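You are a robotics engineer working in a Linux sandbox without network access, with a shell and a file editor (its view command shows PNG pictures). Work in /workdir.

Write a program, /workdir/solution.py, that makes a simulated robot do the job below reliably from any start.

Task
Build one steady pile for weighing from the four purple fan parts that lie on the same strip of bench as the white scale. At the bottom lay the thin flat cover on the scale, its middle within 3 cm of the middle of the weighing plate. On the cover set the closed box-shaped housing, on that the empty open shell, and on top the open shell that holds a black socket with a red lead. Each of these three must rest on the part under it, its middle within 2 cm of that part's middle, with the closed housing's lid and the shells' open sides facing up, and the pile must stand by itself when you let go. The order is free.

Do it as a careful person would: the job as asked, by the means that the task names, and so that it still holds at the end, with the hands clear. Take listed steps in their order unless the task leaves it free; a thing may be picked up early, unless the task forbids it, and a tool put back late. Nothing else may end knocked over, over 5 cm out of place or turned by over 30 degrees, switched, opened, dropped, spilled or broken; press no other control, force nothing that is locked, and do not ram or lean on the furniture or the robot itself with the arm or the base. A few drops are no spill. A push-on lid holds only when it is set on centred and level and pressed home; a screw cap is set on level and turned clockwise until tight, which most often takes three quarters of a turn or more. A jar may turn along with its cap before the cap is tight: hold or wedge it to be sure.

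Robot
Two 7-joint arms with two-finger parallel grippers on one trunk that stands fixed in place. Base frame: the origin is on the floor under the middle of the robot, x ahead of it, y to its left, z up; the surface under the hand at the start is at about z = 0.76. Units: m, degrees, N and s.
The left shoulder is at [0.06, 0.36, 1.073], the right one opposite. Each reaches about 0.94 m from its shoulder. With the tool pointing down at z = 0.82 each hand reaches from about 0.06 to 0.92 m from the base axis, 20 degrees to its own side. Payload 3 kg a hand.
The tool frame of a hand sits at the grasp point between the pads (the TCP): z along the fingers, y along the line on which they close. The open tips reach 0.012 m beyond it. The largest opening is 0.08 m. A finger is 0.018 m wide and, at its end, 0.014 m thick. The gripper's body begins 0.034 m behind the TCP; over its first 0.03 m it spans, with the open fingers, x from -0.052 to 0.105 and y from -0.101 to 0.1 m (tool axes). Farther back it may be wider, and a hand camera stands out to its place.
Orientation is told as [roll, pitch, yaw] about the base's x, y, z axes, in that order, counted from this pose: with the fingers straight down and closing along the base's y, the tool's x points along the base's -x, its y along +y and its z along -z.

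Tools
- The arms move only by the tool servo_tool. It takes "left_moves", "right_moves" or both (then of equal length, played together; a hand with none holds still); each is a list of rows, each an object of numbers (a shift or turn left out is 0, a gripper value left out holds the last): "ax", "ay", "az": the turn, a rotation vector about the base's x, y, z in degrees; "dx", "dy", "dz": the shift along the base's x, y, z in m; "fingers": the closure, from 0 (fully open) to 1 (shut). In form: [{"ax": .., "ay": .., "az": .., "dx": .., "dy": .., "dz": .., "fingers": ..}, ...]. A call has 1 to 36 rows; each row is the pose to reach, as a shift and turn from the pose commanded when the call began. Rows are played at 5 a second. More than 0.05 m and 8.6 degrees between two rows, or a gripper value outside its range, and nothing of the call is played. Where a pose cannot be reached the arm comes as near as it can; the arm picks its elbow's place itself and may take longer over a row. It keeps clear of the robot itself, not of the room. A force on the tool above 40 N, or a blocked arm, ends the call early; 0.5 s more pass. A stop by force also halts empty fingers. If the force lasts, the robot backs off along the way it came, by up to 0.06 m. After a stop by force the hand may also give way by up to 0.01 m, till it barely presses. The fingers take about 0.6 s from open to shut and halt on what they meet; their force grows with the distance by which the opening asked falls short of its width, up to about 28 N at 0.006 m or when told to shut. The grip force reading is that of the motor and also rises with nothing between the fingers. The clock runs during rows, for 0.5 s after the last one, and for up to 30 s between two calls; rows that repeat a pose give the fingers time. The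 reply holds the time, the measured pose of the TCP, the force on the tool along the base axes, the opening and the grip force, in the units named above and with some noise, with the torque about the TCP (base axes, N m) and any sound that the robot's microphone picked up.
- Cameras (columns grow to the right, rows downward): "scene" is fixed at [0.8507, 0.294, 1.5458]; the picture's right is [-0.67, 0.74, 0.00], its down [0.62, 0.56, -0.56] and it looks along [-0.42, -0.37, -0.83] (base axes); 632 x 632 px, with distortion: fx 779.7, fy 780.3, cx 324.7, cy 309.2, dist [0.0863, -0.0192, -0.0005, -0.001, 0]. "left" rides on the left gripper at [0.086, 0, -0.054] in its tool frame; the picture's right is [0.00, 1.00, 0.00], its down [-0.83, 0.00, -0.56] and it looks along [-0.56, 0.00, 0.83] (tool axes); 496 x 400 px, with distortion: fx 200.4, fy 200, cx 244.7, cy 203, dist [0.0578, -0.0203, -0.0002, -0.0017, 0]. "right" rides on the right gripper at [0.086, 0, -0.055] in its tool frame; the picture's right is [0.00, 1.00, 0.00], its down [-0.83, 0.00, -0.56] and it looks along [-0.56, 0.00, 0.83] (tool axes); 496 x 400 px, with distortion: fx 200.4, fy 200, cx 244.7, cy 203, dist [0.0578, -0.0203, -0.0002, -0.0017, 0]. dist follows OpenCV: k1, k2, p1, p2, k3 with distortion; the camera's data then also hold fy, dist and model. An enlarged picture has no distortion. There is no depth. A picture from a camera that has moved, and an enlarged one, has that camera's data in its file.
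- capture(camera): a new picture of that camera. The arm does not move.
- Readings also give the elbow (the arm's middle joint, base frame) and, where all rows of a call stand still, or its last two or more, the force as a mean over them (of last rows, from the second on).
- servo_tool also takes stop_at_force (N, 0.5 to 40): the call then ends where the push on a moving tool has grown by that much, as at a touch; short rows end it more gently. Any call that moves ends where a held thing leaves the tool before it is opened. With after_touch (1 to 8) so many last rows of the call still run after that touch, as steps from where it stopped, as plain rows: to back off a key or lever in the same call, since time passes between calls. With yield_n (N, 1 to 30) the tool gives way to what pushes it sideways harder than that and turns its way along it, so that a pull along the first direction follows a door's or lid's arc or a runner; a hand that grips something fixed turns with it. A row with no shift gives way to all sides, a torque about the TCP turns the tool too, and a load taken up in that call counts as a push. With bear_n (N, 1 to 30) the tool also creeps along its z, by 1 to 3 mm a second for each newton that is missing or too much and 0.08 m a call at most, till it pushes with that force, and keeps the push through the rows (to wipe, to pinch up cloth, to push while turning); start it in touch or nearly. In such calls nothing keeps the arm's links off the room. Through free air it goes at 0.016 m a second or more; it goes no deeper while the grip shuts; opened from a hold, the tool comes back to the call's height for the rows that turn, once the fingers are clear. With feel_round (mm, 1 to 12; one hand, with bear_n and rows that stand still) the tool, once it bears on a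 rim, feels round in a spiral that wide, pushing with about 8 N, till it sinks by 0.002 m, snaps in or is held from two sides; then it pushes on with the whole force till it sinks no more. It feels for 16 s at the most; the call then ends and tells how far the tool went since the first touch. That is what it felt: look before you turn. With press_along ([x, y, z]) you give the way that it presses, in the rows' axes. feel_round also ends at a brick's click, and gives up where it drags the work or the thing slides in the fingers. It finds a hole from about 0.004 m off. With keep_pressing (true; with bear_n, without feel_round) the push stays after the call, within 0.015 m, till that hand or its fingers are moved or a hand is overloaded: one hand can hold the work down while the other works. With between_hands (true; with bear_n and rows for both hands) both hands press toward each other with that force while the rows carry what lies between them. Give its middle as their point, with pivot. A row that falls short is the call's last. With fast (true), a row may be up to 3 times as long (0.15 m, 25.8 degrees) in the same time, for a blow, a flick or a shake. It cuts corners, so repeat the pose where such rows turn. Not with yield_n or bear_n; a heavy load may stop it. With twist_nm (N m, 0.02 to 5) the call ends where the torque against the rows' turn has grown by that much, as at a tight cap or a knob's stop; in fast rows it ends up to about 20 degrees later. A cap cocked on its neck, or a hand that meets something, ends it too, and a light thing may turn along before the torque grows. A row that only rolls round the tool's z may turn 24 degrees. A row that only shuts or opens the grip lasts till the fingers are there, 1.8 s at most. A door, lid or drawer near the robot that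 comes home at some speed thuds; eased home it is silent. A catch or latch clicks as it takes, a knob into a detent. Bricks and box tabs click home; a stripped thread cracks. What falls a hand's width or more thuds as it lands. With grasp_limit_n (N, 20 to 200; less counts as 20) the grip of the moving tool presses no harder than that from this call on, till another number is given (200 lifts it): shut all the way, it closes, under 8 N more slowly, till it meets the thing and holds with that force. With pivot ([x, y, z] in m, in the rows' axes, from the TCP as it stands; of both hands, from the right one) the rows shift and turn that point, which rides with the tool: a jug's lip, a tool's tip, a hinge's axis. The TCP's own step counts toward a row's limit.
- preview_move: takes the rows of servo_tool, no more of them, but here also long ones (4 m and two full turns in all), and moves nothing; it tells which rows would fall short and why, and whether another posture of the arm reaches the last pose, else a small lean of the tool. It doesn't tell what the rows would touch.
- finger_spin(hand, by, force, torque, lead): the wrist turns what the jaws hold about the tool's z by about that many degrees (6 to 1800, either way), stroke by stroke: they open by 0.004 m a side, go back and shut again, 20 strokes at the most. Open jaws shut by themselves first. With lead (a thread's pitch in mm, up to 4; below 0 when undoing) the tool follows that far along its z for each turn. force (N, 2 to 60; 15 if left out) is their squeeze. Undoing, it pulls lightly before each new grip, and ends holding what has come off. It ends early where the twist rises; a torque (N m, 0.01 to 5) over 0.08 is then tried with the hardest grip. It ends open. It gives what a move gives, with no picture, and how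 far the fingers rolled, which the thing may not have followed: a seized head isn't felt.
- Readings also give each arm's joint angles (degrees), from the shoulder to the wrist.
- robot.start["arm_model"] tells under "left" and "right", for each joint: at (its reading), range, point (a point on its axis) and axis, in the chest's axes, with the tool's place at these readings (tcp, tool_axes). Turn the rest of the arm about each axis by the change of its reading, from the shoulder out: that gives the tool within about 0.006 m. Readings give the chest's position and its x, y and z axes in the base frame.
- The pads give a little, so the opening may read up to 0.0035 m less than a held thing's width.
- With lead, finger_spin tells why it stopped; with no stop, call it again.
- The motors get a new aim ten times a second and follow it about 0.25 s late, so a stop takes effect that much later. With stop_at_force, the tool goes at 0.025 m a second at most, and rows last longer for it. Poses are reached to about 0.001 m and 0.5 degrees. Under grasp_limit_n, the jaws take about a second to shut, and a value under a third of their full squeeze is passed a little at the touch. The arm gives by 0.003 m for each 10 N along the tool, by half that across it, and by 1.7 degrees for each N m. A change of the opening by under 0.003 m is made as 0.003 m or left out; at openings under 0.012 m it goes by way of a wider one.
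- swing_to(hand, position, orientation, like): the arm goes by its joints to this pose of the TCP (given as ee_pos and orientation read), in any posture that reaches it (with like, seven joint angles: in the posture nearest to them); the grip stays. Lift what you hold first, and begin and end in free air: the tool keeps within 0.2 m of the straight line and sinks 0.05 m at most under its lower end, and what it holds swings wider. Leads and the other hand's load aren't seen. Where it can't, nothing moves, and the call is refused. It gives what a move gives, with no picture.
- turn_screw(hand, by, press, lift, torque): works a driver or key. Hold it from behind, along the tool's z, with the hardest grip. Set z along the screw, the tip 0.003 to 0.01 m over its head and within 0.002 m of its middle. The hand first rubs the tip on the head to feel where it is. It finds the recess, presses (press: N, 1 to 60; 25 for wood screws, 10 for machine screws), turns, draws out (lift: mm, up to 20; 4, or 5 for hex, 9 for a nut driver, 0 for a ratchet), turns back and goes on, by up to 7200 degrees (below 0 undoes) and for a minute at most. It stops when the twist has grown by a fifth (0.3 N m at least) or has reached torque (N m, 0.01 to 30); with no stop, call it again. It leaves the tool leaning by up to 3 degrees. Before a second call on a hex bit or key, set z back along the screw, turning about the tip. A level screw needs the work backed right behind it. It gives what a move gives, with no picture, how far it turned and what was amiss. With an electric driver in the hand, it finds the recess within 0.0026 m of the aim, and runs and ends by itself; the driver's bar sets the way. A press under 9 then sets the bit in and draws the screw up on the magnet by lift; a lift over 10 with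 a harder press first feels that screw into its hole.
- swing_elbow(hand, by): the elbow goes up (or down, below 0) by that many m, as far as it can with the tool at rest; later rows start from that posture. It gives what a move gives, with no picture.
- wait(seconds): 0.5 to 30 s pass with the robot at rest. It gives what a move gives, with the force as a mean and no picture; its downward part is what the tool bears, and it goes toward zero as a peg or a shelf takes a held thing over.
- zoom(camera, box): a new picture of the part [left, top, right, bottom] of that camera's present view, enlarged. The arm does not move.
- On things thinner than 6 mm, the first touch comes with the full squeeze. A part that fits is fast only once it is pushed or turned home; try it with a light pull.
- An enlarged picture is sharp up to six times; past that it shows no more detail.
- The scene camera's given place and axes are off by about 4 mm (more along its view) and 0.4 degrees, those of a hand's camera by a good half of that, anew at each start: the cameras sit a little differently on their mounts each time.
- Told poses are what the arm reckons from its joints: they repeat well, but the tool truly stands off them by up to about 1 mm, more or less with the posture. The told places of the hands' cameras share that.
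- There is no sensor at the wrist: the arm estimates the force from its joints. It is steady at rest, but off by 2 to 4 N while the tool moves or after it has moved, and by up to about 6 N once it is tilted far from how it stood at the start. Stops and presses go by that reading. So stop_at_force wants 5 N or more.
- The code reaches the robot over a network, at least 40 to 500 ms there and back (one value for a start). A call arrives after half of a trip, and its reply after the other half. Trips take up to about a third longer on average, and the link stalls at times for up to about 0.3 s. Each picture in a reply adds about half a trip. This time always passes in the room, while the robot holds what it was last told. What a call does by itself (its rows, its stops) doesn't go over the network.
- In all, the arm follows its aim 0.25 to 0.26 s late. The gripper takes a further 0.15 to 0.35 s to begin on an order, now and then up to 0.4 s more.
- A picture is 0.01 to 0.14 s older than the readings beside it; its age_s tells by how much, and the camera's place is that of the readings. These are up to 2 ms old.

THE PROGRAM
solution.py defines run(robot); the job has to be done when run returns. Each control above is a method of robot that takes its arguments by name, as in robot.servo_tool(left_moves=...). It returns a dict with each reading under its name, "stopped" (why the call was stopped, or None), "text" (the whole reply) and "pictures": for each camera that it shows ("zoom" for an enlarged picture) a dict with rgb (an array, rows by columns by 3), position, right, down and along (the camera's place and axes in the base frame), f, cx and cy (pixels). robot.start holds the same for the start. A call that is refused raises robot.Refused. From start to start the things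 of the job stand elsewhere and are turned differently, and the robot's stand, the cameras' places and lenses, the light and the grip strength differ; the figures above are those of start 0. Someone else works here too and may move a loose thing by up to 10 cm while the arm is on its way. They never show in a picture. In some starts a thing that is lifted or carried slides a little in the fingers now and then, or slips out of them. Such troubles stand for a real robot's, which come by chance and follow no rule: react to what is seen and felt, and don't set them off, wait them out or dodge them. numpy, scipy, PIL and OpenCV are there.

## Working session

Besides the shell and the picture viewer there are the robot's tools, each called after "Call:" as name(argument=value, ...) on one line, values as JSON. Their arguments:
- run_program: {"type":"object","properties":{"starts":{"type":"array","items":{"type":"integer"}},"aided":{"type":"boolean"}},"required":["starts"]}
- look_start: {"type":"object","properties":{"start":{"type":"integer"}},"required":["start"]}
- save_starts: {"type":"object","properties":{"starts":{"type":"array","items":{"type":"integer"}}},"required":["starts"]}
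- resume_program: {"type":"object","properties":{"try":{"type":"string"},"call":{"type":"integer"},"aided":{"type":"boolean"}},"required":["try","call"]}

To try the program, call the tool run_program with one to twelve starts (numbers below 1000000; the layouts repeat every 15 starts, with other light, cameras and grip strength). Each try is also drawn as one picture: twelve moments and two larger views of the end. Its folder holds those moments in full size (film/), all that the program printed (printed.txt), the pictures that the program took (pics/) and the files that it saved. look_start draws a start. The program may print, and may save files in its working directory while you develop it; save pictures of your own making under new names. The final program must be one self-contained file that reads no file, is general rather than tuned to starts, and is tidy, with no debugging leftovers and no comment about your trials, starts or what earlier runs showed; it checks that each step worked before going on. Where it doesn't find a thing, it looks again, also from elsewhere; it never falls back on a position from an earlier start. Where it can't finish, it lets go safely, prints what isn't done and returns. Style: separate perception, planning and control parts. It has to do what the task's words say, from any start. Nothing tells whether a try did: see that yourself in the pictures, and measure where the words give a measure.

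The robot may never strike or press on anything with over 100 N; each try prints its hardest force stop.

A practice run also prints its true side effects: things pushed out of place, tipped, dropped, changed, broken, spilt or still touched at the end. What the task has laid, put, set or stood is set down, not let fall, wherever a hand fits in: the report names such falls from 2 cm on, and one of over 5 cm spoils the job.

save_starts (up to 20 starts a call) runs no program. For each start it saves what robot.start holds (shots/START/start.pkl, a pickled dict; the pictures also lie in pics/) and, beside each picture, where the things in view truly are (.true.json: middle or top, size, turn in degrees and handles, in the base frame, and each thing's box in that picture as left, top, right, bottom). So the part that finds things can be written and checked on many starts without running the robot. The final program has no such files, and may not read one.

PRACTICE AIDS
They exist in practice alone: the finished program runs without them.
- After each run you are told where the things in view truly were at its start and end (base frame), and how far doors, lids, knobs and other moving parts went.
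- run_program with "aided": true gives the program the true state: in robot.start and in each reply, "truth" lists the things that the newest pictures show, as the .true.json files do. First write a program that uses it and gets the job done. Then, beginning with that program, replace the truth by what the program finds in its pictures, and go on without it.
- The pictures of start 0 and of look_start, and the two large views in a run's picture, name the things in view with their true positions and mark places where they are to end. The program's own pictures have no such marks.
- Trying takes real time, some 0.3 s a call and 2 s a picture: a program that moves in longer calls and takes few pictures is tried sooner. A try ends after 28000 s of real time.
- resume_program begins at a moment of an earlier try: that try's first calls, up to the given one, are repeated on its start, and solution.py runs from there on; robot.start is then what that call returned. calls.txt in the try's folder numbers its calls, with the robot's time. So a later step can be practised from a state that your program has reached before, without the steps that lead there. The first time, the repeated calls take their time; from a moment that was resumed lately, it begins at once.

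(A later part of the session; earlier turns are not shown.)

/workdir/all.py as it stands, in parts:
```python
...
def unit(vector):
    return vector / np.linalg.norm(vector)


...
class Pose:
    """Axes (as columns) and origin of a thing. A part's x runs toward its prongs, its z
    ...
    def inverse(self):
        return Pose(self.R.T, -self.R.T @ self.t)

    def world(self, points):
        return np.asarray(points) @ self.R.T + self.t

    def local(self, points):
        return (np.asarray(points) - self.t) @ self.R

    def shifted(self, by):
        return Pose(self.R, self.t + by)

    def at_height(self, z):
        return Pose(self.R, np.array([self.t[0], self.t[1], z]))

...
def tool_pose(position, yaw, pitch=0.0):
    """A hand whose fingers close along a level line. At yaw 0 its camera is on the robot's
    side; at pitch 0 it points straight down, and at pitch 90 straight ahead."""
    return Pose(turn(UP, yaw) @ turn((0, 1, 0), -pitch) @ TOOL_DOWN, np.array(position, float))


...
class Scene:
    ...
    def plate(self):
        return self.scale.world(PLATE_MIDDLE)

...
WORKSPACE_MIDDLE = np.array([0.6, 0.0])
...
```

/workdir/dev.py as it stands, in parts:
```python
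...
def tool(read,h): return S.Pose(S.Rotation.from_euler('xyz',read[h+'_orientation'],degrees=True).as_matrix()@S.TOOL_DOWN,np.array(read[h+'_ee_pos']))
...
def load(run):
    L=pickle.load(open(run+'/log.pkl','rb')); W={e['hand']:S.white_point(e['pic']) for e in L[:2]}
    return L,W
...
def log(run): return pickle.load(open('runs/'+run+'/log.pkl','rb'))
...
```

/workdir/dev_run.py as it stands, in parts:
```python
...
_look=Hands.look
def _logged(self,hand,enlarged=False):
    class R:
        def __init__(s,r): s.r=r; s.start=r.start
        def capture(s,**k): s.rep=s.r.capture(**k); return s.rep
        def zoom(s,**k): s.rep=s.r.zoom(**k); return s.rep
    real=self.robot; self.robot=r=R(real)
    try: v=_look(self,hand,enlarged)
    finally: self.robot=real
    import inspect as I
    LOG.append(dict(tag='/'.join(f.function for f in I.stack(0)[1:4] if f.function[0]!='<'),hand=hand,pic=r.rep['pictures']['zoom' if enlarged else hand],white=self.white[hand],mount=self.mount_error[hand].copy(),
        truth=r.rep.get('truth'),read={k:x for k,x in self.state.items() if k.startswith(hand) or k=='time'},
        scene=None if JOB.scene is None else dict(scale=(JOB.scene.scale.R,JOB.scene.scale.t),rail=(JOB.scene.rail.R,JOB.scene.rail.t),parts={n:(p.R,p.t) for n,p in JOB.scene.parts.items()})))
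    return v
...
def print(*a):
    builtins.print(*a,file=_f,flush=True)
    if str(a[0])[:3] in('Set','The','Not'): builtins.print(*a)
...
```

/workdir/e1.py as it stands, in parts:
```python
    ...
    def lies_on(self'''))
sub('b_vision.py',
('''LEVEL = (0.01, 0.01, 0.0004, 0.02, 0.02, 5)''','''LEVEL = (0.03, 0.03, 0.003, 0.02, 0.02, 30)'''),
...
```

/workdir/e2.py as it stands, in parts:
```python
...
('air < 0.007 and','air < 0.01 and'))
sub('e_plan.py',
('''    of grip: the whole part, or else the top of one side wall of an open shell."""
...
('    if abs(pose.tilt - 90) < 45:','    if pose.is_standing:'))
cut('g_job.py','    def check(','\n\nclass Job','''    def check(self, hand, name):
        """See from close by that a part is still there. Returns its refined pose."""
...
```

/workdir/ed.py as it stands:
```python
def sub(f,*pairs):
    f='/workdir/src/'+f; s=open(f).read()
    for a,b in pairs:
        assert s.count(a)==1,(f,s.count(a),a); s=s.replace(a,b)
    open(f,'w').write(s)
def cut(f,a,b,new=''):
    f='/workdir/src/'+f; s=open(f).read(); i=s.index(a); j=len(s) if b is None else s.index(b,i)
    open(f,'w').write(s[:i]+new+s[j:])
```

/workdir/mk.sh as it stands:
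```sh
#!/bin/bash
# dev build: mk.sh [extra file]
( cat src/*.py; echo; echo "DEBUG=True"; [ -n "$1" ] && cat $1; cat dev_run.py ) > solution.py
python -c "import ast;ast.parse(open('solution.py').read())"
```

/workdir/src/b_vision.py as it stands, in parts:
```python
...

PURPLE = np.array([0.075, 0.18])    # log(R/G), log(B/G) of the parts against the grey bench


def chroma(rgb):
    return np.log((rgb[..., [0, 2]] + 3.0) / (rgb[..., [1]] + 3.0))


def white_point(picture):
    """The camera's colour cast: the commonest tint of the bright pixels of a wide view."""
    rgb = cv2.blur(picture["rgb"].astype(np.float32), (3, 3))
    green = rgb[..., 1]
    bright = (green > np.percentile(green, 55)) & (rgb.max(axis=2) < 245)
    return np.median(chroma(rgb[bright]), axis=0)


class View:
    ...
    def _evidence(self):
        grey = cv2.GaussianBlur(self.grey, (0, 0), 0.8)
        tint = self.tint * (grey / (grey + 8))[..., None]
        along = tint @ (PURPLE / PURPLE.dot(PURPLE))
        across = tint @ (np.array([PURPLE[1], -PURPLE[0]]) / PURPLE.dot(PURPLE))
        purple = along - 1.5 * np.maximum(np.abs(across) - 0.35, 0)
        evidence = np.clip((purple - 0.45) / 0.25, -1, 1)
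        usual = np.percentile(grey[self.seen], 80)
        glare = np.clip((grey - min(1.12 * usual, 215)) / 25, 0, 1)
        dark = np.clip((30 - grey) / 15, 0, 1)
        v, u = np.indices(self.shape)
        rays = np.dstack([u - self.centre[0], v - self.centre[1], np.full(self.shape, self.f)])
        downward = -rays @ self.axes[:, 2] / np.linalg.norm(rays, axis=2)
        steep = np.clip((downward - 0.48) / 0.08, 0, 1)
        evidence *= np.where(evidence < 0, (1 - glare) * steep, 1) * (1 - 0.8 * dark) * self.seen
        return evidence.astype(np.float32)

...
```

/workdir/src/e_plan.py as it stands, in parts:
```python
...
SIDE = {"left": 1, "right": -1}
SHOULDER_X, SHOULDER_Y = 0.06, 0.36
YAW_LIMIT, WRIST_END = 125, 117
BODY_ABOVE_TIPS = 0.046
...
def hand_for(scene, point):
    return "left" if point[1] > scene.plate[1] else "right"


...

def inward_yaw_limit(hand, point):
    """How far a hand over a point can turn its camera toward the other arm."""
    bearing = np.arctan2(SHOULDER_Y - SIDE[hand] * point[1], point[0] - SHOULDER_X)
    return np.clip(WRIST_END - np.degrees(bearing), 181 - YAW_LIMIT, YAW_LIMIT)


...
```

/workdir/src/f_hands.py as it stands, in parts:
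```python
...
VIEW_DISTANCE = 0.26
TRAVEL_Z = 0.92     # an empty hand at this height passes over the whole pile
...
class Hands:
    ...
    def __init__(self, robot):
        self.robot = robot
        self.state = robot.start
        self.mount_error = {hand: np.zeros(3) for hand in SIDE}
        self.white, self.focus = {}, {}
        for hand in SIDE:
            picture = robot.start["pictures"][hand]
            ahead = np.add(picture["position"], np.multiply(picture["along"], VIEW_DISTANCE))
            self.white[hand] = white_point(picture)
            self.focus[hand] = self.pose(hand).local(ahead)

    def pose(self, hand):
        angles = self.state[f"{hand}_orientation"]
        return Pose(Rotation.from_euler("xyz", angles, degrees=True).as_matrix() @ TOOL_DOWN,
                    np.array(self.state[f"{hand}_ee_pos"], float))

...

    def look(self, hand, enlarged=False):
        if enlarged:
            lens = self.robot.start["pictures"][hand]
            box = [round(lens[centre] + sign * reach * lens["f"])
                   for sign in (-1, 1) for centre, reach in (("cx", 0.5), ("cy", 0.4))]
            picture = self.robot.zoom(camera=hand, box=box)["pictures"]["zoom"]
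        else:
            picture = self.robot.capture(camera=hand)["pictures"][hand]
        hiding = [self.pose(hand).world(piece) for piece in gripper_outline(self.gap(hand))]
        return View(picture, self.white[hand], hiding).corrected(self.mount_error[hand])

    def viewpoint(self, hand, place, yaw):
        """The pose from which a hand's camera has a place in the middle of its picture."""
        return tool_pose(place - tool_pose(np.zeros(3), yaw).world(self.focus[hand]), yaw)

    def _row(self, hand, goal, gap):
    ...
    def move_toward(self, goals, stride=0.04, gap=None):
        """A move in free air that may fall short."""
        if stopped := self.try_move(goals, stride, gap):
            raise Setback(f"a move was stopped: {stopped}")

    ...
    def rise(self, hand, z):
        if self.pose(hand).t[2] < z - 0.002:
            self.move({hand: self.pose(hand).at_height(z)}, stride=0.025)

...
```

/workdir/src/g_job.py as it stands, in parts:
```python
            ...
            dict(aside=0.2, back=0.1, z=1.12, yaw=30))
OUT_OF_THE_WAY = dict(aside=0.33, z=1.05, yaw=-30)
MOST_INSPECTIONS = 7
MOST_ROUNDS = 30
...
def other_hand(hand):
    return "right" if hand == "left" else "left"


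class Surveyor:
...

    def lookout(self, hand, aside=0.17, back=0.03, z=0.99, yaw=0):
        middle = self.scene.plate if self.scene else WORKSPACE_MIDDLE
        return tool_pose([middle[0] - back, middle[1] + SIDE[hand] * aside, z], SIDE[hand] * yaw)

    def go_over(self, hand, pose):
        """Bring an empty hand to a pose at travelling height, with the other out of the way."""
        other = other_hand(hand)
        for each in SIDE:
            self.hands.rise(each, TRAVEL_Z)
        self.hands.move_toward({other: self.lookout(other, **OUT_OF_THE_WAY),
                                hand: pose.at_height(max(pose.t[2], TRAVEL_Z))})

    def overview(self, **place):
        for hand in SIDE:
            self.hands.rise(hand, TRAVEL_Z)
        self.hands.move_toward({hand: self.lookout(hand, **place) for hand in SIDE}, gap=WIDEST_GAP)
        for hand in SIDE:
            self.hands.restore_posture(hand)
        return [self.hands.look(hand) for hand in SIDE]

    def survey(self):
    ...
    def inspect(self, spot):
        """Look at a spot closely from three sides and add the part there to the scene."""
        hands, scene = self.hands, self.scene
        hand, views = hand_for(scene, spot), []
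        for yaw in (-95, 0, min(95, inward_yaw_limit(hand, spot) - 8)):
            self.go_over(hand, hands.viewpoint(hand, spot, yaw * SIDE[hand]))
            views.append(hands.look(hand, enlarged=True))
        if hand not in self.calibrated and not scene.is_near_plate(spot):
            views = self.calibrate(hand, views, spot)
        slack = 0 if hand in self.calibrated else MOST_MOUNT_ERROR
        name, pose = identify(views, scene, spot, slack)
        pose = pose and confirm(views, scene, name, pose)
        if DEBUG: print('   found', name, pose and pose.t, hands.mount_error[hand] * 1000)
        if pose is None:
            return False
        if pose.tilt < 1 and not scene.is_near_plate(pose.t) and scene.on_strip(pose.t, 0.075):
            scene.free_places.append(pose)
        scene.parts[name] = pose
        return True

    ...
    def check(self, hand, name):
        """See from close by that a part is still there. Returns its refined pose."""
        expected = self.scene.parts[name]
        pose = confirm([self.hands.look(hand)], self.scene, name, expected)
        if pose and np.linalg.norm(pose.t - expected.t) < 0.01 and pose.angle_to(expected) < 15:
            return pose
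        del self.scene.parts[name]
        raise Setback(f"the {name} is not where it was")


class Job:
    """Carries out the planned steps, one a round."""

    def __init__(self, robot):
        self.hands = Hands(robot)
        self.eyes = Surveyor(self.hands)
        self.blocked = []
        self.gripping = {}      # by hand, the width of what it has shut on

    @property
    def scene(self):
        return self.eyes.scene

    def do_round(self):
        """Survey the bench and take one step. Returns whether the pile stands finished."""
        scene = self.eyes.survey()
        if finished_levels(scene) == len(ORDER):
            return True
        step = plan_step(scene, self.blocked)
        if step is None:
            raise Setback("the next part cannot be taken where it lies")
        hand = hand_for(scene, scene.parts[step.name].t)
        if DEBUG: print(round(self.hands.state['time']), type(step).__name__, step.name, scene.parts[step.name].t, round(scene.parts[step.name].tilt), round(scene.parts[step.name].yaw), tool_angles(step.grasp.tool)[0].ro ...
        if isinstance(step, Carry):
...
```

View /workdir/v/a.png

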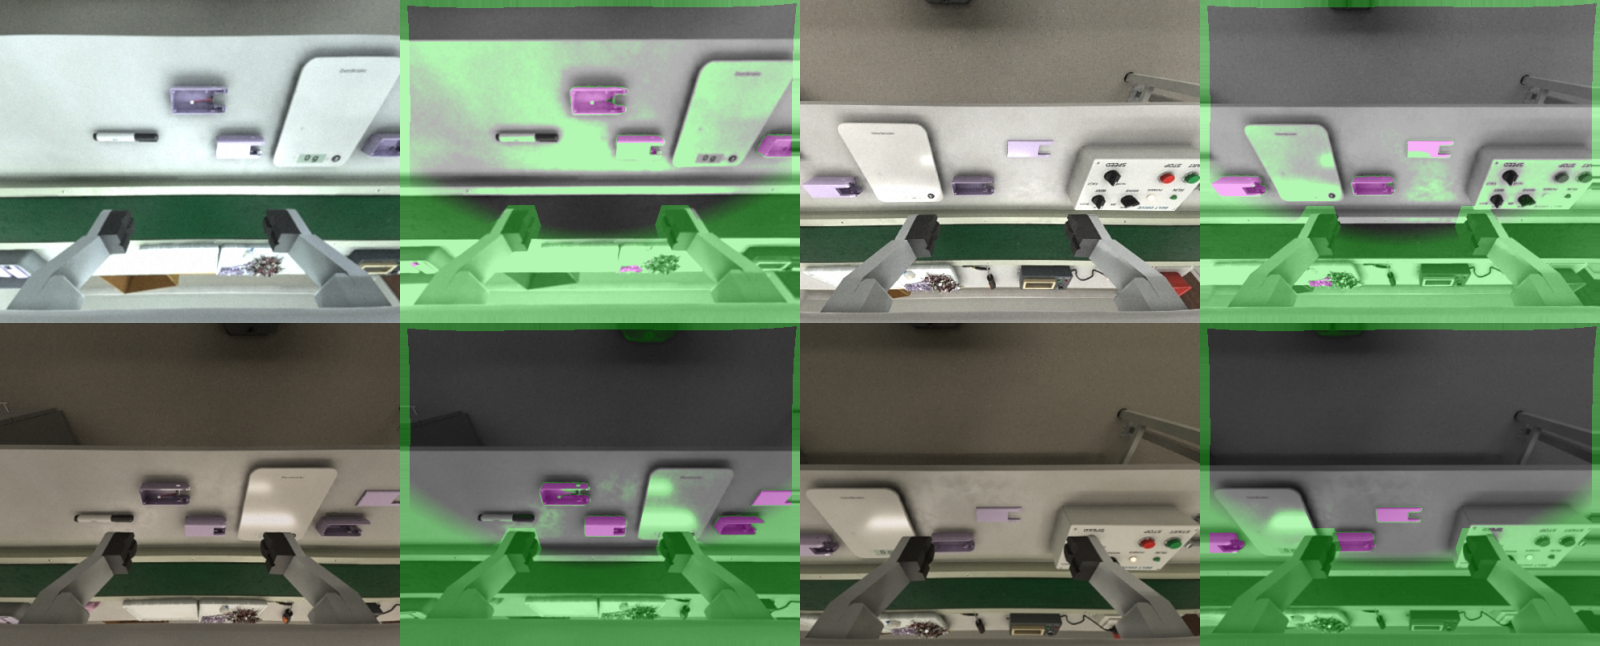

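```bash
cd /workdir; cp -r src bak/src6; python - <<'E'
from ed import *
sub('b_vision.py',
('''PURPLE = np.array([0.075, 0.18])    # log(R/G), log(B/G) of the parts against the grey bench
''','''PURPLE = np.array([0.075, 0.18])    # log(R/G), log(B/G) of the parts against the grey bench
BLEACHED = 215                      # the brightness from which colours begin to fade
'''),
('''    green = rgb[..., 1]
    bright = (green > np.percentile(green, 55)) & (rgb.max(axis=2) < 245)
    return np.median(chroma(rgb[bright]), axis=0)
''','''    rgb = rgb[rgb.max(axis=2) < 245]
    return np.median(chroma(rgb[rgb[:, 1] >= np.percentile(rgb[:, 1], 55)]), axis=0)


def usable_cameras(pictures):
    """The cameras that are not overexposed, or else the one that is least so."""
    levels = {camera: np.percentile(picture["rgb"].mean(axis=2), 80)
              for camera, picture in pictures.items()}
    return [camera for camera in levels if levels[camera] <= max(BLEACHED, min(levels.values()))]
'''),
('min(1.12 * usual, 215)','min(1.12 * usual, BLEACHED)'))
sub('e_plan.py',
('SHOULDER_X, SHOULDER_Y = 0.06, 0.36\n','SHOULDER_X, SHOULDER_Y, REACH = 0.06, 0.36, 0.76\n'),
('''def inward_yaw_limit(hand, point):''','''def within_reach(hand, tool):
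    """A hand's pose, drawn back toward its shoulder as far as need be."""
    back = (SHOULDER_X, SIDE[hand] * SHOULDER_Y, tool.t[2]) - tool.t
    return tool.shifted(unit(back) * max(np.linalg.norm(back) - REACH, 0))


def inward_yaw_limit(hand, point):'''))
cut('f_hands.py','        self.white, self.focus = {}, {}','    def pose(self','''        pictures = {hand: robot.start["pictures"][hand] for hand in SIDE}
        self.seeing = usable_cameras(pictures)
        self.white, self.mount = {}, {}
        for hand, picture in pictures.items():
            axes = np.transpose([picture["right"], picture["down"], picture["along"]])
            self.white[hand] = white_point(picture)
            self.mount[hand] = self.pose(hand).inverse() @ Pose(axes, np.array(picture["position"]))

''')
sub('f_hands.py',
('''    def look(self, hand, enlarged=False):
        if enlarged:
            lens = self.robot.start["pictures"][hand]
            box = [round(lens[centre] + sign * reach * lens["f"])
                   for sign in (-1, 1) for centre, reach in (("cx", 0.5), ("cy", 0.4))]
            picture = self.robot.zoom(camera=hand, box=box)["pictures"]["zoom"]
        else:
            picture = self.robot.capture(camera=hand)["pictures"][hand]
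''','''    def look(self, hand, at=None):
        """The whole view of a hand's camera, or an enlarged one of a place."""
        if at is None:
            picture = self.robot.capture(camera=hand)["pictures"][hand]
        else:
            lens = self.robot.start["pictures"][hand]
            ray = (self.pose(hand) @ self.mount[hand]).local(at)
            slopes = np.clip(ray[:2] / ray[2], -0.5, 0.5) + [(-0.5, -0.4), (0.5, 0.4)]
            box = np.round(slopes * lens["f"] + (lens["cx"], lens["cy"])).ravel().tolist()
            picture = self.robot.zoom(camera=hand, box=box)["pictures"]["zoom"]
'''),
('''        return tool_pose(place - tool_pose(np.zeros(3), yaw).world(self.focus[hand]), yaw)
''','''        camera = tool_pose(np.zeros(3), yaw) @ self.mount[hand]
        return tool_pose(place - camera.world((0, 0, VIEW_DISTANCE)), yaw)
'''))
sub('g_job.py',
('''OUT_OF_THE_WAY = dict(aside=0.33, z=1.05, yaw=-30)
''','''HANDS_APART = 0.33
'''),
('''        other = other_hand(hand)
        for each in SIDE:
            self.hands.rise(each, TRAVEL_Z)
        self.hands.move_toward({other: self.lookout(other, **OUT_OF_THE_WAY),
                                hand: pose.at_height(max(pose.t[2], TRAVEL_Z))})

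    def overview(self, **place):
''','''        other, pose = other_hand(hand), within_reach(hand, pose)
        crossing = max(SIDE[other] * (pose.t[1] - self.middle[1]), 0)
        for each in SIDE:
            self.hands.rise(each, TRAVEL_Z)
        self.hands.move_toward({other: self.lookout(other, HANDS_APART + crossing, z=1.05, yaw=-30),
                                hand: pose.at_height(max(pose.t[2], TRAVEL_Z))})

    def eye_for(self, hand):
        """A hand whose camera is overexposed has the other hand do its looking."""
        return hand if hand in self.hands.seeing else other_hand(hand)

    def overview(self, **place):
        """Two views, one from either side of the scale."""
'''),
('''        return [self.hands.look(hand) for hand in SIDE]
''','''        views = [self.hands.look(hand) for hand in self.hands.seeing]
        for hand in SIDE.keys() - self.hands.seeing:
            self.go_over(self.eye_for(hand), self.lookout(hand, **place))
            views.append(self.hands.look(self.eye_for(hand)))
        return views
'''),
('''    def lookout(self, hand, aside=0.17, back=0.03, z=0.99, yaw=0):
        middle = self.scene.plate if self.scene else WORKSPACE_MIDDLE
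        return tool_pose([middle[0] - back, middle[1] + SIDE[hand] * aside, z], SIDE[hand] * yaw)
''','''    @property
    def middle(self):
        return self.scene.plate[:2] if self.scene else WORKSPACE_MIDDLE

    def lookout(self, hand, aside=0.17, back=0.03, z=0.99, yaw=0):
        return tool_pose([*self.middle + (-back, SIDE[hand] * aside), z], SIDE[hand] * yaw)
'''),
('hand, views = hand_for(scene, spot), []','hand, views = self.eye_for(hand_for(scene, spot)), []'),
('hands.look(hand, enlarged=True)','hands.look(hand, at=spot)'),
('''        """See from close by that a part is still there. Returns its refined pose."""
        expected = self.scene.parts[name]
''','''        """See from close by that a part is still there. Returns its refined pose. A hand that
        cannot see is left to what it feels and to the opening of its grip."""
        expected = self.scene.parts[name]
        if hand not in self.hands.seeing:
            return expected
'''))
s=open('dev_run.py').read()
s=s.replace('def _logged(self,hand,enlarged=False):','def _logged(self,hand,at=None):\n    enlarged=at is not None').replace('_look(self,hand,enlarged)','_look(self,hand,at)')
open('dev_run.py','w').write(s)
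E
cat > t14.py <<'E'
from dev import *
import os
R=[]
for n in sorted(map(int,os.listdir('shots'))):
    s=pickle.load(open(f'shots/{n}/start.pkl','rb'))
    for h in ('left','right'):
        im=s['pictures'][h]['rgb']; R.append((int(np.percentile(im.mean(2),80)),int(np.percentile(im.mean(2),90)),int(np.percentile(im.max(2),80)),n,h))
print(sorted(R)[-14:]); print(sorted(R)[:4])
E
python t14.py; cat > x_blind.py <<'E'
_uc=usable_cameras
def usable_cameras(p):
    u=_uc(p)
    print('seeing',u)
    return u
E
./mk.sh x_blind.py
```

```text
[(185, 199, 187, 215, 'right'), (186, 197, 193, 249, 'left'), (186, 203, 193, 224, 'left'), (188, 203, 193, 6, 'right'), (188, 213, 194, 28, 'left'), (189, 206, 190, 34, 'left'), (190, 200, 203, 208, 'right'), (192, 202, 204, 267, 'right'), (193, 210, 196, 30, 'left'), (196, 209, 198, 261, 'right'), (204, 220, 208, 234, 'left'), (204, 221, 209, 217, 'left'), (232, 239, 238, 253, 'right'), (255, 255, 255, 35, 'left')]
[(117, 127, 121, 223, 'right'), (117, 129, 123, 269, 'left'), (120, 128, 130, 4, 'right'), (121, 129, 126, 17, 'left')]
```

```bash
cd /workdir; python - <<'E'
from ed import *
sub('f_hands.py',('.ravel().tolist()','.astype(int).ravel().tolist()'))
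E
./mk.sh x_blind.py
```

```text
(no output)
```

Call:
run_program(starts=[35,253,234,217,278,252], aided=true)

```text
start 35: the program ran to its end; ended at 313 s after 148 calls; force stops 0; side effects: none; picture: runs/032_start35/film.png
truly, at the start (base frame, m): fan cover middle [0.527, 0.248, 0.763], turned 90.0 degrees; kitchen scale pan top [0.612, -0.05, 0.778], turned 90.0 degrees; closed fan shell middle [0.685, -0.22, 0.774], turned 90.0 degrees; fan shell middle [0.685, 0.12, 0.774], turned 90.0 degrees; fan cover middle [0.685, -0.221, 0.79], turned 90.0 degrees; wired fan shell middle [0.585, -0.31, 0.774], turned 90.0 degrees; socket lead middle [0.586, -0.312, 0.779], turned to -80.0 degrees (shut 0.0, open 105.0); charging socket middle [0.585, -0.286, 0.766], turned 90.0 degrees; belt speed dial middle [0.614, 0.415, 0.827], turned to 0.0 degrees (shut -60.0, open 60.0); small button middle [0.599, -0.29, 0.764], turned 90.0 degrees; belt direction switch middle [0.684, 0.412, 0.827], turned to 0.0 degrees (shut 0.0, open 60.0); kitchen scale middle [0.63, -0.05, 0.769], turned 90.0 degrees; belt mains switch middle [0.684, 0.478, 0.827], turned to 60.0 degrees (shut 0.0, open 60.0); belt stop button middle [0.618, 0.525, 0.825], slid to -0.0 (shut 0.0, open 0.004); kitchen scale tare button middle [0.716, 0.005, 0.779], slid to -0.0 (shut 0.0, open 0.002); belt start button middle [0.618, 0.575, 0.825], slid to -0.0 (shut 0.0, open 0.004)
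truly, at the end (base frame, m): fan cover middle [0.615, -0.047, 0.781], turned 0.0 degrees; kitchen scale pan top [0.612, -0.05, 0.778], turned 90.0 degrees; closed fan shell middle [0.615, -0.047, 0.798], turned -179.0 degrees; fan shell middle [0.615, -0.047, 0.831], turned -180.0 degrees; fan cover middle [0.617, -0.047, 0.814], turned -179.0 degrees; wired fan shell middle [0.615, -0.047, 0.858], turned 90.0 degrees; charging socket middle [0.615, -0.023, 0.85], turned 90.0 degrees; small button middle [0.629, -0.027, 0.848], turned 90.0 degrees; socket lead middle [0.616, -0.049, 0.863], turned to -80.1 degrees (shut 0.0, open 105.0); belt speed dial middle [0.614, 0.415, 0.827], turned to 0.0 degrees (shut -60.0, open 60.0); belt stop button middle [0.618, 0.525, 0.825], slid to -0.0 (shut 0.0, open 0.004); belt mains switch middle [0.684, 0.478, 0.827], turned to 60.0 degrees (shut 0.0, open 60.0); belt direction switch middle [0.684, 0.412, 0.827], turned to 0.0 degrees (shut 0.0, open 60.0); belt start button middle [0.618, 0.575, 0.825], slid to -0.0 (shut 0.0, open 0.004); kitchen scale tare button middle [0.716, 0.005, 0.779], slid to -0.0 (shut 0.0, open 0.002); kitchen scale middle [0.63, -0.05, 0.769], turned 90.0 degrees
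truly, parts that move: socket lead turns from 0 (shut) to 105 (open) degrees: -80 at the start, -80.1 to -80 on the way, -80.1 at the end; belt speed dial turns from -60 (shut) to 60 (open) degrees: 0 at the start, 0 to 0 on the way, 0 at the end; belt direction switch turns from 0 (shut) to 60 (open) degrees: 0 at the start, 0 to 0 on the way, 0 at the end; belt mains switch turns from 0 (shut) to 60 (open) degrees: 60 at the start, 60 to 60 on the way, 60 at the end; belt stop button slides from 0 (shut) to 4 (open) mm: -0 at the start, -0 to -0 on the way, -0 at the end; kitchen scale tare button slides from 0 (shut) to 2 (open) mm: -0 at the start, -0 to -0 on the way, -0 at the end; belt start button slides from 0 (shut) to 4 (open) mm: -0 at the start, -0 to -0 on the way, -0 at the end
Setback: the cover slipped out of the fingers
The pile stands on the scale.

start 253: the program ran to its end; ended at 228 s after 105 calls; force stops 0; side effects: none; picture: runs/032_start253/film.png
truly, at the start (base frame, m): fan cover middle [0.523, 0.113, 0.763], turned 90.0 degrees; kitchen scale pan top [0.612, -0.05, 0.778], turned 90.0 degrees; closed fan shell middle [0.685, -0.22, 0.774], turned 90.0 degrees; fan shell middle [0.685, 0.12, 0.774], turned 90.0 degrees; fan cover middle [0.685, -0.221, 0.79], turned 90.0 degrees; wired fan shell middle [0.585, -0.31, 0.774], turned 90.0 degrees; socket lead middle [0.586, -0.312, 0.779], turned to -80.0 degrees (shut 0.0, open 105.0); charging socket middle [0.585, -0.286, 0.766], turned 90.0 degrees; small button middle [0.599, -0.29, 0.764], turned 90.0 degrees; kitchen scale middle [0.63, -0.05, 0.769], turned 90.0 degrees; kitchen scale tare button middle [0.716, 0.005, 0.779], slid to -0.0 (shut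 0.0, open 0.002); marker pen middle [0.665, -0.47, 0.769], turned 90.0 degrees; belt speed dial middle [0.614, 0.415, 0.827], turned to 0.0 degrees (shut -60.0, open 60.0); belt direction switch middle [0.684, 0.412, 0.827], turned to 0.0 degrees (shut 0.0, open 60.0); belt mains switch middle [0.684, 0.478, 0.827], turned to 60.0 degrees (shut 0.0, open 60.0)
truly, at the end (base frame, m): fan cover middle [0.61, -0.046, 0.781], turned 180.0 degrees; kitchen scale pan top [0.612, -0.05, 0.778], turned 90.0 degrees; closed fan shell middle [0.608, -0.046, 0.798], turned 180.0 degrees; fan shell middle [0.608, -0.047, 0.831], turned -180.0 degrees; fan cover middle [0.61, -0.046, 0.814], turned 180.0 degrees; wired fan shell middle [0.606, -0.047, 0.858], turned 90.0 degrees; socket lead middle [0.607, -0.049, 0.863], turned to -80.1 degrees (shut 0.0, open 105.0); charging socket middle [0.606, -0.023, 0.85], turned 90.0 degrees; small button middle [0.619, -0.027, 0.848], turned 90.0 degrees; kitchen scale middle [0.63, -0.05, 0.769], turned 90.0 degrees; marker pen middle [0.665, -0.47, 0.769], turned 90.0 degrees; kitchen scale tare button middle [0.716, 0.005, 0.779], slid to -0.0 (shut 0.0, open 0.002)
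truly, parts that move: socket lead turns from 0 (shut) to 105 (open) degrees: -80 at the start, -80.1 to -80 on the way, -80.1 at the end; kitchen scale tare button slides from 0 (shut) to 2 (open) mm: -0 at the start, -0 to -0 on the way, -0 at the end; belt speed dial turns from -60 (shut) to 60 (open) degrees: 0 at the start, 0 to 0 on the way, 0 at the end; belt direction switch turns from 0 (shut) to 60 (open) degrees: 0 at the start, 0 to 0 on the way, 0 at the end; belt mains switch turns from 0 (shut) to 60 (open) degrees: 60 at the start, 60 to 60 on the way, 60 at the end
The pile stands on the scale.

start 234: the program ran to its end; ended at 232 s after 101 calls; force stops 0; side effects: none; picture: runs/032_start234/film.png
truly, at the start (base frame, m): fan cover middle [0.584, 0.304, 0.763], turned 90.0 degrees; kitchen scale pan top [0.612, 0.0, 0.778], turned 90.0 degrees; closed fan shell middle [0.685, -0.17, 0.774], turned 90.0 degrees; fan shell middle [0.685, 0.17, 0.774], turned 90.0 degrees; fan cover middle [0.685, -0.171, 0.79], turned 90.0 degrees; wired fan shell middle [0.585, -0.26, 0.774], turned 90.0 degrees; socket lead middle [0.586, -0.262, 0.779], turned to -80.0 degrees (shut 0.0, open 105.0); charging socket middle [0.585, -0.236, 0.766], turned 90.0 degrees; small button middle [0.599, -0.24, 0.764], turned 90.0 degrees; kitchen scale middle [0.63, 0.0, 0.769], turned 90.0 degrees; marker pen middle [0.665, -0.42, 0.769], turned 90.0 degrees; belt speed dial middle [0.614, 0.465, 0.827], turned to 0.0 degrees (shut -60.0, open 60.0); kitchen scale tare button middle [0.716, 0.055, 0.779], slid to -0.0 (shut 0.0, open 0.002); belt direction switch middle [0.684, 0.462, 0.827], turned to 0.0 degrees (shut 0.0, open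 60.0); belt mains switch middle [0.684, 0.528, 0.827], turned to 60.0 degrees (shut 0.0, open 60.0); belt stop button middle [0.618, 0.575, 0.825], slid to -0.0 (shut 0.0, open 0.004)
truly, at the end (base frame, m): fan cover middle [0.615, 0.0, 0.781], turned 0.0 degrees; kitchen scale pan top [0.612, 0.0, 0.778], turned 90.0 degrees; closed fan shell middle [0.614, -0.001, 0.798], turned 180.0 degrees; fan shell middle [0.615, 0.0, 0.831], turned 180.0 degrees; fan cover middle [0.616, -0.001, 0.814], turned 180.0 degrees; wired fan shell middle [0.615, 0.0, 0.858], turned 89.0 degrees; charging socket middle [0.615, 0.023, 0.85], turned 89.0 degrees; socket lead middle [0.616, -0.003, 0.863], turned to -80.1 degrees (shut 0.0, open 105.0); small button middle [0.629, 0.019, 0.848], turned 89.0 degrees; kitchen scale tare button middle [0.716, 0.055, 0.779], slid to -0.0 (shut 0.0, open 0.002); kitchen scale middle [0.63, 0.0, 0.769], turned 90.0 degrees; belt speed dial middle [0.614, 0.465, 0.827], turned to 0.0 degrees (shut -60.0, open 60.0); marker pen middle [0.665, -0.42, 0.769], turned 90.0 degrees; belt direction switch middle [0.684, 0.462, 0.827], turned to 0.0 degrees (shut 0.0, open 60.0); belt mains switch middle [0.684, 0.528, 0.827], turned to 60.0 degrees (shut 0.0, open 60.0)
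truly, parts that move: socket lead turns from 0 (shut) to 105 (open) degrees: -80 at the start, -80.1 to -80 on the way, -80.1 at the end; belt speed dial turns from -60 (shut) to 60 (open) degrees: 0 at the start, 0 to 0 on the way, 0 at the end; kitchen scale tare button slides from 0 (shut) to 2 (open) mm: -0 at the start, -0 to -0 on the way, -0 at the end; belt direction switch turns from 0 (shut) to 60 (open) degrees: 0 at the start, 0 to 0 on the way, 0 at the end; belt mains switch turns from 0 (shut) to 60 (open) degrees: 60 at the start, 60 to 60 on the way, 60 at the end; belt stop button slides from 0 (shut) to 4 (open) mm: -0 at the start, -0 to -0 on the way, -0 at the end
The pile stands on the scale.

start 217: the program ran to its end; ended at 209 s after 101 calls; force stops 0; side effects: none; picture: runs/032_start217/film.png
truly, at the start (base frame, m): fan cover middle [0.528, 0.286, 0.763], turned 90.0 degrees; kitchen scale pan top [0.612, 0.0, 0.778], turned 90.0 degrees; closed fan shell middle [0.685, -0.17, 0.774], turned 90.0 degrees; fan shell middle [0.685, 0.17, 0.774], turned 90.0 degrees; fan cover middle [0.685, -0.172, 0.79], turned 90.0 degrees; wired fan shell middle [0.585, -0.26, 0.774], turned 90.0 degrees; socket lead middle [0.586, -0.262, 0.779], turned to -80.0 degrees (shut 0.0, open 105.0); charging socket middle [0.585, -0.237, 0.766], turned 90.0 degrees; small button middle [0.599, -0.241, 0.764], turned 90.0 degrees; kitchen scale middle [0.63, 0.0, 0.769], turned 90.0 degrees; belt speed dial middle [0.614, 0.465, 0.827], turned to 0.0 degrees (shut -60.0, open 60.0); marker pen middle [0.665, -0.42, 0.769], turned 90.0 degrees; kitchen scale tare button middle [0.716, 0.055, 0.779], slid to -0.0 (shut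 0.0, open 0.002); belt direction switch middle [0.684, 0.462, 0.827], turned to 0.0 degrees (shut 0.0, open 60.0); belt mains switch middle [0.684, 0.528, 0.827], turned to 60.0 degrees (shut 0.0, open 60.0); belt stop button middle [0.618, 0.575, 0.825], slid to -0.0 (shut 0.0, open 0.004)
truly, at the end (base frame, m): fan cover middle [0.615, 0.001, 0.781], turned 0.0 degrees; kitchen scale pan top [0.612, 0.0, 0.778], turned 90.0 degrees; closed fan shell middle [0.613, -0.001, 0.798], turned 180.0 degrees; fan shell middle [0.613, -0.002, 0.831], turned 180.0 degrees; fan cover middle [0.615, -0.001, 0.814], turned 180.0 degrees; wired fan shell middle [0.613, -0.003, 0.858], turned 89.0 degrees; charging socket middle [0.614, 0.021, 0.85], turned 89.0 degrees; small button middle [0.627, 0.016, 0.848], turned 89.0 degrees; socket lead middle [0.614, -0.005, 0.863], turned to -80.1 degrees (shut 0.0, open 105.0); kitchen scale tare button middle [0.716, 0.055, 0.779], slid to -0.0 (shut 0.0, open 0.002); kitchen scale middle [0.63, 0.0, 0.769], turned 90.0 degrees; marker pen middle [0.665, -0.42, 0.769], turned 90.0 degrees; belt speed dial middle [0.614, 0.465, 0.827], turned to 0.0 degrees (shut -60.0, open 60.0); belt direction switch middle [0.684, 0.462, 0.827], turned to 0.0 degrees (shut 0.0, open 60.0); belt mains switch middle [0.684, 0.528, 0.827], turned to 60.0 degrees (shut 0.0, open 60.0)
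truly, parts that move: socket lead turns from 0 (shut) to 105 (open) degrees: -80 at the start, -80.1 to -80 on the way, -80.1 at the end; belt speed dial turns from -60 (shut) to 60 (open) degrees: 0 at the start, 0 to 0 on the way, 0 at the end; kitchen scale tare button slides from 0 (shut) to 2 (open) mm: -0 at the start, -0 to -0 on the way, -0 at the end; belt direction switch turns from 0 (shut) to 60 (open) degrees: 0 at the start, 0 to 0 on the way, 0 at the end; belt mains switch turns from 0 (shut) to 60 (open) degrees: 60 at the start, 60 to 60 on the way, 60 at the end; belt stop button slides from 0 (shut) to 4 (open) mm: -0 at the start, -0 to -0 on the way, -0 at the end
The pile stands on the scale.

start 278: the program ran to its end; ended at 232 s after 103 calls; force stops 0; side effects: none; picture: runs/032_start278/film.png
truly, at the start (base frame, m): fan cover middle [0.605, 0.179, 0.763], turned 90.0 degrees; kitchen scale pan top [0.612, -0.05, 0.778], turned 90.0 degrees; closed fan shell middle [0.685, -0.22, 0.774], turned 90.0 degrees; fan shell middle [0.685, 0.12, 0.774], turned 90.0 degrees; fan cover middle [0.685, -0.222, 0.79], turned 90.0 degrees; wired fan shell middle [0.585, -0.31, 0.774], turned 90.0 degrees; socket lead middle [0.586, -0.312, 0.779], turned to -80.0 degrees (shut 0.0, open 105.0); charging socket middle [0.585, -0.287, 0.766], turned 90.0 degrees; small button middle [0.599, -0.291, 0.764], turned 90.0 degrees; belt speed dial middle [0.614, 0.415, 0.827], turned to 0.0 degrees (shut -60.0, open 60.0); kitchen scale middle [0.63, -0.05, 0.769], turned 90.0 degrees; belt direction switch middle [0.684, 0.412, 0.827], turned to 0.0 degrees (shut 0.0, open 60.0); marker pen middle [0.665, -0.47,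 0.769], turned 90.0 degrees; belt mains switch middle [0.684, 0.478, 0.827], turned to 60.0 degrees (shut 0.0, open 60.0); kitchen scale tare button middle [0.716, 0.005, 0.779], slid to -0.0 (shut 0.0, open 0.002); belt stop button middle [0.618, 0.525, 0.825], slid to -0.0 (shut 0.0, open 0.004)
truly, at the end (base frame, m): fan cover middle [0.613, -0.05, 0.781], turned 0.0 degrees; kitchen scale pan top [0.612, -0.05, 0.778], turned 90.0 degrees; closed fan shell middle [0.612, -0.053, 0.798], turned -180.0 degrees; fan shell middle [0.61, -0.053, 0.831], turned -179.0 degrees; fan cover middle [0.613, -0.053, 0.814], turned -180.0 degrees; wired fan shell middle [0.61, -0.055, 0.858], turned 92.0 degrees; charging socket middle [0.61, -0.031, 0.85], turned 92.0 degrees; socket lead middle [0.611, -0.057, 0.863], turned to -80.1 degrees (shut 0.0, open 105.0); small button middle [0.623, -0.035, 0.848], turned 92.0 degrees; kitchen scale tare button middle [0.716, 0.005, 0.779], slid to -0.0 (shut 0.0, open 0.002); kitchen scale middle [0.63, -0.05, 0.769], turned 90.0 degrees; belt speed dial middle [0.614, 0.415, 0.827], turned to 0.0 degrees (shut -60.0, open 60.0); marker pen middle [0.665, -0.47, 0.769], turned 90.0 degrees; belt direction switch middle [0.684, 0.412, 0.827], turned to 0.0 degrees (shut 0.0, open 60.0); belt mains switch middle [0.684, 0.478, 0.827], turned to 60.0 degrees (shut 0.0, open 60.0)
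truly, parts that move: socket lead turns from 0 (shut) to 105 (open) degrees: -80 at the start, -80.1 to -80 on the way, -80.1 at the end; belt speed dial turns from -60 (shut) to 60 (open) degrees: 0 at the start, 0 to 0 on the way, 0 at the end; belt direction switch turns from 0 (shut) to 60 (open) degrees: 0 at the start, 0 to 0 on the way, 0 at the end; belt mains switch turns from 0 (shut) to 60 (open) degrees: 60 at the start, 60 to 60 on the way, 60 at the end; kitchen scale tare button slides from 0 (shut) to 2 (open) mm: -0 at the start, -0 to -0 on the way, -0 at the end; belt stop button slides from 0 (shut) to 4 (open) mm: -0 at the start, -0 to -0 on the way, -0 at the end
The pile stands on the scale.

start 252: the program ran to its end; ended at 205 s after 101 calls; force stops 0; side effects: none; picture: runs/032_start252/film.png
truly, at the start (base frame, m): fan cover middle [0.653, 0.284, 0.763], turned 90.0 degrees; kitchen scale pan top [0.662, 0.0, 0.778], turned 90.0 degrees; closed fan shell middle [0.735, -0.17, 0.774], turned 90.0 degrees; fan shell middle [0.735, 0.17, 0.774], turned 90.0 degrees; fan cover middle [0.735, -0.171, 0.79], turned 90.0 degrees; wired fan shell middle [0.635, -0.26, 0.774], turned 90.0 degrees; socket lead middle [0.636, -0.262, 0.779], turned to -80.0 degrees (shut 0.0, open 105.0); charging socket middle [0.635, -0.236, 0.766], turned 90.0 degrees; small button middle [0.649, -0.24, 0.764], turned 90.0 degrees; belt speed dial middle [0.664, 0.465, 0.827], turned to 0.0 degrees (shut -60.0, open 60.0); marker pen middle [0.715, -0.42, 0.769], turned 90.0 degrees; belt stop button middle [0.668, 0.575, 0.825], slid to -0.0 (shut 0.0, open 0.004); belt mains switch middle [0.734, 0.528, 0.827], turned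 to 60.0 degrees (shut 0.0, open 60.0); kitchen scale middle [0.68, 0.0, 0.769], turned 90.0 degrees; kitchen scale tare button middle [0.766, 0.055, 0.779], slid to -0.0 (shut 0.0, open 0.002); belt start button middle [0.668, 0.625, 0.825], slid to -0.0 (shut 0.0, open 0.004)
truly, at the end (base frame, m): fan cover middle [0.663, -0.002, 0.781], turned 0.0 degrees; kitchen scale pan top [0.662, 0.0, 0.778], turned 90.0 degrees; closed fan shell middle [0.664, -0.003, 0.798], turned -180.0 degrees; fan shell middle [0.664, -0.003, 0.831], turned -180.0 degrees; fan cover middle [0.665, -0.003, 0.814], turned -180.0 degrees; wired fan shell middle [0.664, -0.005, 0.858], turned 91.0 degrees; charging socket middle [0.664, 0.019, 0.85], turned 91.0 degrees; socket lead middle [0.665, -0.007, 0.863], turned to -80.1 degrees (shut 0.0, open 105.0); small button middle [0.677, 0.015, 0.848], turned 91.0 degrees; kitchen scale tare button middle [0.766, 0.055, 0.779], slid to -0.0 (shut 0.0, open 0.002); kitchen scale middle [0.68, 0.0, 0.769], turned 90.0 degrees; belt speed dial middle [0.664, 0.465, 0.827], turned to 0.0 degrees (shut -60.0, open 60.0); marker pen middle [0.715, -0.42, 0.769], turned 90.0 degrees; belt direction switch middle [0.734, 0.462, 0.827], turned to 0.0 degrees (shut 0.0, open 60.0); belt mains switch middle [0.734, 0.528, 0.827], turned to 60.0 degrees (shut 0.0, open 60.0)
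truly, parts that move: socket lead turns from 0 (shut) to 105 (open) degrees: -80 at the start, -80.1 to -80 on the way, -80.1 at the end; belt speed dial turns from -60 (shut) to 60 (open) degrees: 0 at the start, 0 to 0 on the way, 0 at the end; belt stop button slides from 0 (shut) to 4 (open) mm: -0 at the start, -0 to -0 on the way, -0 at the end; belt mains switch turns from 0 (shut) to 60 (open) degrees: 60 at the start, 60 to 60 on the way, 60 at the end; kitchen scale tare button slides from 0 (shut) to 2 (open) mm: -0 at the start, -0 to -0 on the way, -0 at the end; belt start button slides from 0 (shut) to 4 (open) mm: -0 at the start, -0 to -0 on the way, -0 at the end; belt direction switch turns from 0 (shut) to 60 (open) degrees: 0 at the start, 0 to 0 on the way, 0 at the end
The pile stands on the scale.
```

```bash
cd /workdir; grep -v "confirm.* 0.9\|confirm.* 1.0" runs/032_start35/dbg.txt | cut -c1-150 | head -50; grep -n "" runs/032_start35/moves.txt | sed -n 17,34p | cut -c1-190; grep -h "confirm" runs/032_start{234,217,278,252,253}/dbg.txt | sort -k3 | awk '{print $(NF>6?NF-4:NF-3)}' >/dev/null; for r in 234 217 278 252 253; do grep -h "confirm" runs/032_start$r/dbg.txt | grep -o " [01]\.[0-9][0-9] " | sort | head -4 | tr -d '\n'; echo; done
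```

```text
seeing ['right']
   scale 0.62 [0.49, 0.01]
   identify [('housing', 42.0, 0, 90), ('empty shell', 37.0, 0, 90), ('wired shell', 37.0, 0, 90), ('housing', 36.9, 178, 89)]
   mount housing [-0.797  0.914  0.849] [-0.797  0.914  0.849]
   identify [('housing', 42.9, 0, 90), ('empty shell', 37.2, 0, 90), ('wired shell', 37.2, 0, 90), ('empty shell', 36.6, 0, -90)]
   found housing [ 0.685 -0.219  0.777] [-0.797  0.914  0.849]
   identify [('wired shell', 35.1, 0, 90), ('empty shell', 30.9, 0, 90), ('wired shell', 29.3, 180, 90), ('wired shell', 27.1, 5, -90)]
   found wired shell [ 0.586 -0.309  0.773] [-0.797  0.914  0.849]
   identify [('empty shell', 37.7, 0, 90), ('empty shell', 31.7, 180, 90), ('empty shell', 31.5, 5, -90), ('empty shell', 27.5, 176, -90)]
   found empty shell [0.685 0.121 0.773] [-0.797  0.914  0.849]
   identify [('cover', 27.8, 0, 90), ('cover', 27.6, 178, 90), ('cover', 18.1, 178, -90), ('cover', 17.9, 0, -90)]
   found cover [0.527 0.248 0.763] [-0.797  0.914  0.849]
78 Carry cover [0.527 0.248 0.763] 0 90 90.0 [0.527 0.243 0.772] 0.064 -> [ 0.612 -0.047  0.781]
   grip at [0.526 0.243 0.773] [-5.311 -0.462 10.206]
Setback: the cover slipped out of the fingers
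   scale 0.58 [0.43, 0.01]
   identify [('cover', 28.0, 178, 6), ('cover', 28.0, 0, 6), ('cover', 17.5, 178, -174), ('cover', 16.8, 0, -173)]
   found cover [0.577 0.065 0.76 ] [-0.797  0.914  0.849]
125 Slide cover [0.577 0.065 0.76 ] 178 6 6.0 [0.577 0.065 0.775] 0.0 -> [0.023 0.039 0.   ]
   scale 0.59 [0.45, 0.01]
   identify [('cover', 30.1, 0, 7), ('cover', 30.1, 179, 6), ('cover', 19.7, 180, -174), ('cover', 18.9, 0, -174)]
   found cover [0.597 0.095 0.763] [-0.797  0.914  0.849]
165 Carry cover [0.597 0.095 0.763] 0 7 7.0 [0.592 0.094 0.772] 0.064 -> [ 0.615 -0.047  0.781]
   grip at [0.592 0.095 0.773] [-5.19  -0.265 10.191]
   laid [ 0.408 -0.9    0.118]
   scale 0.58 [0.47, 0.01]
   tipped cover 0.7 -1.0 0.98 0.98
203 Carry housing [ 0.685 -0.22   0.777] 0 90 -90.0 [ 0.685 -0.225  0.775] 0.064 -> [ 0.615 -0.048  0.8  ]
   grip at [ 0.685 -0.225  0.774] [ 5.406  0.62  -1.996]
   laid [0.639 0.63  0.115]
   scale 0.57 [0.39, -0.0]
   tipped housing 0.8 0.3 0.99 0.99
241 Carry empty shell [0.686 0.12  0.773] 0 89 -91.0 [0.686 0.115 0.775] 0.064 -> [ 0.615 -0.047  0.831]
   grip at [0.685 0.116 0.775] [4.782 0.487 1.627]
   laid [ 0.601 -1.668 19.298]
   scale 0.65 [0.37, 0.01]
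   tipped empty shell 0.6 -1.0 1.00 1.00
275 Carry wired shell [ 0.586 -0.309  0.773] 0 90 90.0 [ 0.586 -0.314  0.775] 0.064 -> [ 0.615 -0.046  0.858]
   grip at [ 0.585 -0.314  0.775] [-4.879  0.022  1.098]
   laid [0.549 0.42  0.202]
   scale 0.65 [0.7, 0.03]
   tipped wired shell 1.2 -2.6 0.95 0.96
The pile stands on the scale.
17:42.5 l 14 [0.5822, 0.2825, 1.0501] [0.9, 0.7, 1.5] 0.08 0.1 [  4  -2   5 124   0  58 -22] 
18:42.5 r 14 [0.5978, -0.2675, 0.9229] [0.6, -0.2, -0.1] 0.08 0.1 [  3  12   7 128  -2  41 106] 
19:50.7 l 14 [0.5822, 0.3359, 1.0494] [0.6, 0.6, 1.0] 0.08 0.1 [  1  -3   2 125   0  58 -28] 
20:50.7 r 14 [0.6515, -0.0945, 0.9233] [-0.1, -0.5, 0.3] 0.08 0.1 [  2  29  25 104 -15  51  26] 
21:54.0 l 13 [0.5816, 0.3842, 1.0503] [1.3, -0.4, 1.8] 0.08 0.0 [ -1  -3  -1 126   0  57 -32] 
22:54.0 r 13 [0.6977, 0.0531, 0.9229] [-0.1, -1.0, -1.0] 0.08 0.1 [ 11  54  36  66 -31  69 -49] 
23:57.7 l 14 [0.5824, 0.445, 1.0498] [1.3, 1.0, 0.2] 0.08 0.0 [ -5  -2  -5 124   0  57 -40] 
24:57.7 r 14 [0.6345, 0.1153, 0.9235] [0.5, 0.6, -0.4] 0.08 0.0 [ 24  47  22  73 -18  63  48] 
25:60.8 l 11 [0.5819, 0.4679, 1.0498] [1.5, -1.2, 2.2] 0.08 0.1 [ -6  -1  -6 123   0  58 -41] 
26:60.8 r 11 [0.6338, 0.1379, 0.923] [1.1, -0.9, -0.5] 0.08 0.1 [ 34  49  12  67 -10  65 117] 
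27:69.1 l 12 [0.5823, 0.4932, 1.0497] [1.3, 0.3, 1.9] 0.08 0.0 [ -7   0  -7 122   0  58 -44] 
28:69.1 r 12 [0.5809, 0.1634, 0.9232] [1.7, -1.0, -1.1] 0.08 0.1 [ 27  46  26  76 -20  62  40] 
29:72.1 l 12 [0.5815, 0.5176, 1.0508] [1.7, 1.7, 2.2] 0.08 0.1 [ -8   0  -9 121   0  58 -47] 
30:72.1 r 12 [0.5301, 0.1872, 0.9232] [2.9, -1.9, -0.5] 0.08 0.0 [ 20  47  40  81 -32  63 -30] 
31:75.8 l 14 [0.582, 0.5765, 1.05] [1.5, 1.1, 3.4] 0.08 0.0 [-11   4 -11 117   1  59 -53] 
32:75.8 r 14 [0.4641, 0.2469, 0.9239] [2.2, 0.7, -0.7] 0.08 0.0 [ 38  44  25  80 -19  61  66] 
33:78.5 l 9 [0.5826, 0.6059, 1.0496] [2.6, 0.5, 2.6] 0.08 0.0 [-13   6 -13 114   2  60 -56] 
34:78.5 r 9 [0.4764, 0.2758, 0.9223] [1.3, -0.1, -0.5] 0.08 0.1 [ 48  49  14  67 -12  65 118] 
 0.90  0.96  0.96  0.97 
 0.90  0.96  0.96  0.97 
 0.90  0.95  0.97  0.97 
 0.90  0.96  0.96  0.97 
 0.96  0.97  0.98  0.98 
```

```bash
cd /workdir; cat > x_blind.py <<'E'
def usable_cameras(p):
    u=[('left','right')[int(p['left']['rgb'].sum())%2]]
    print('The seeing',u)
    return u
E
./mk.sh x_blind.py
```

```text
(no output)
```

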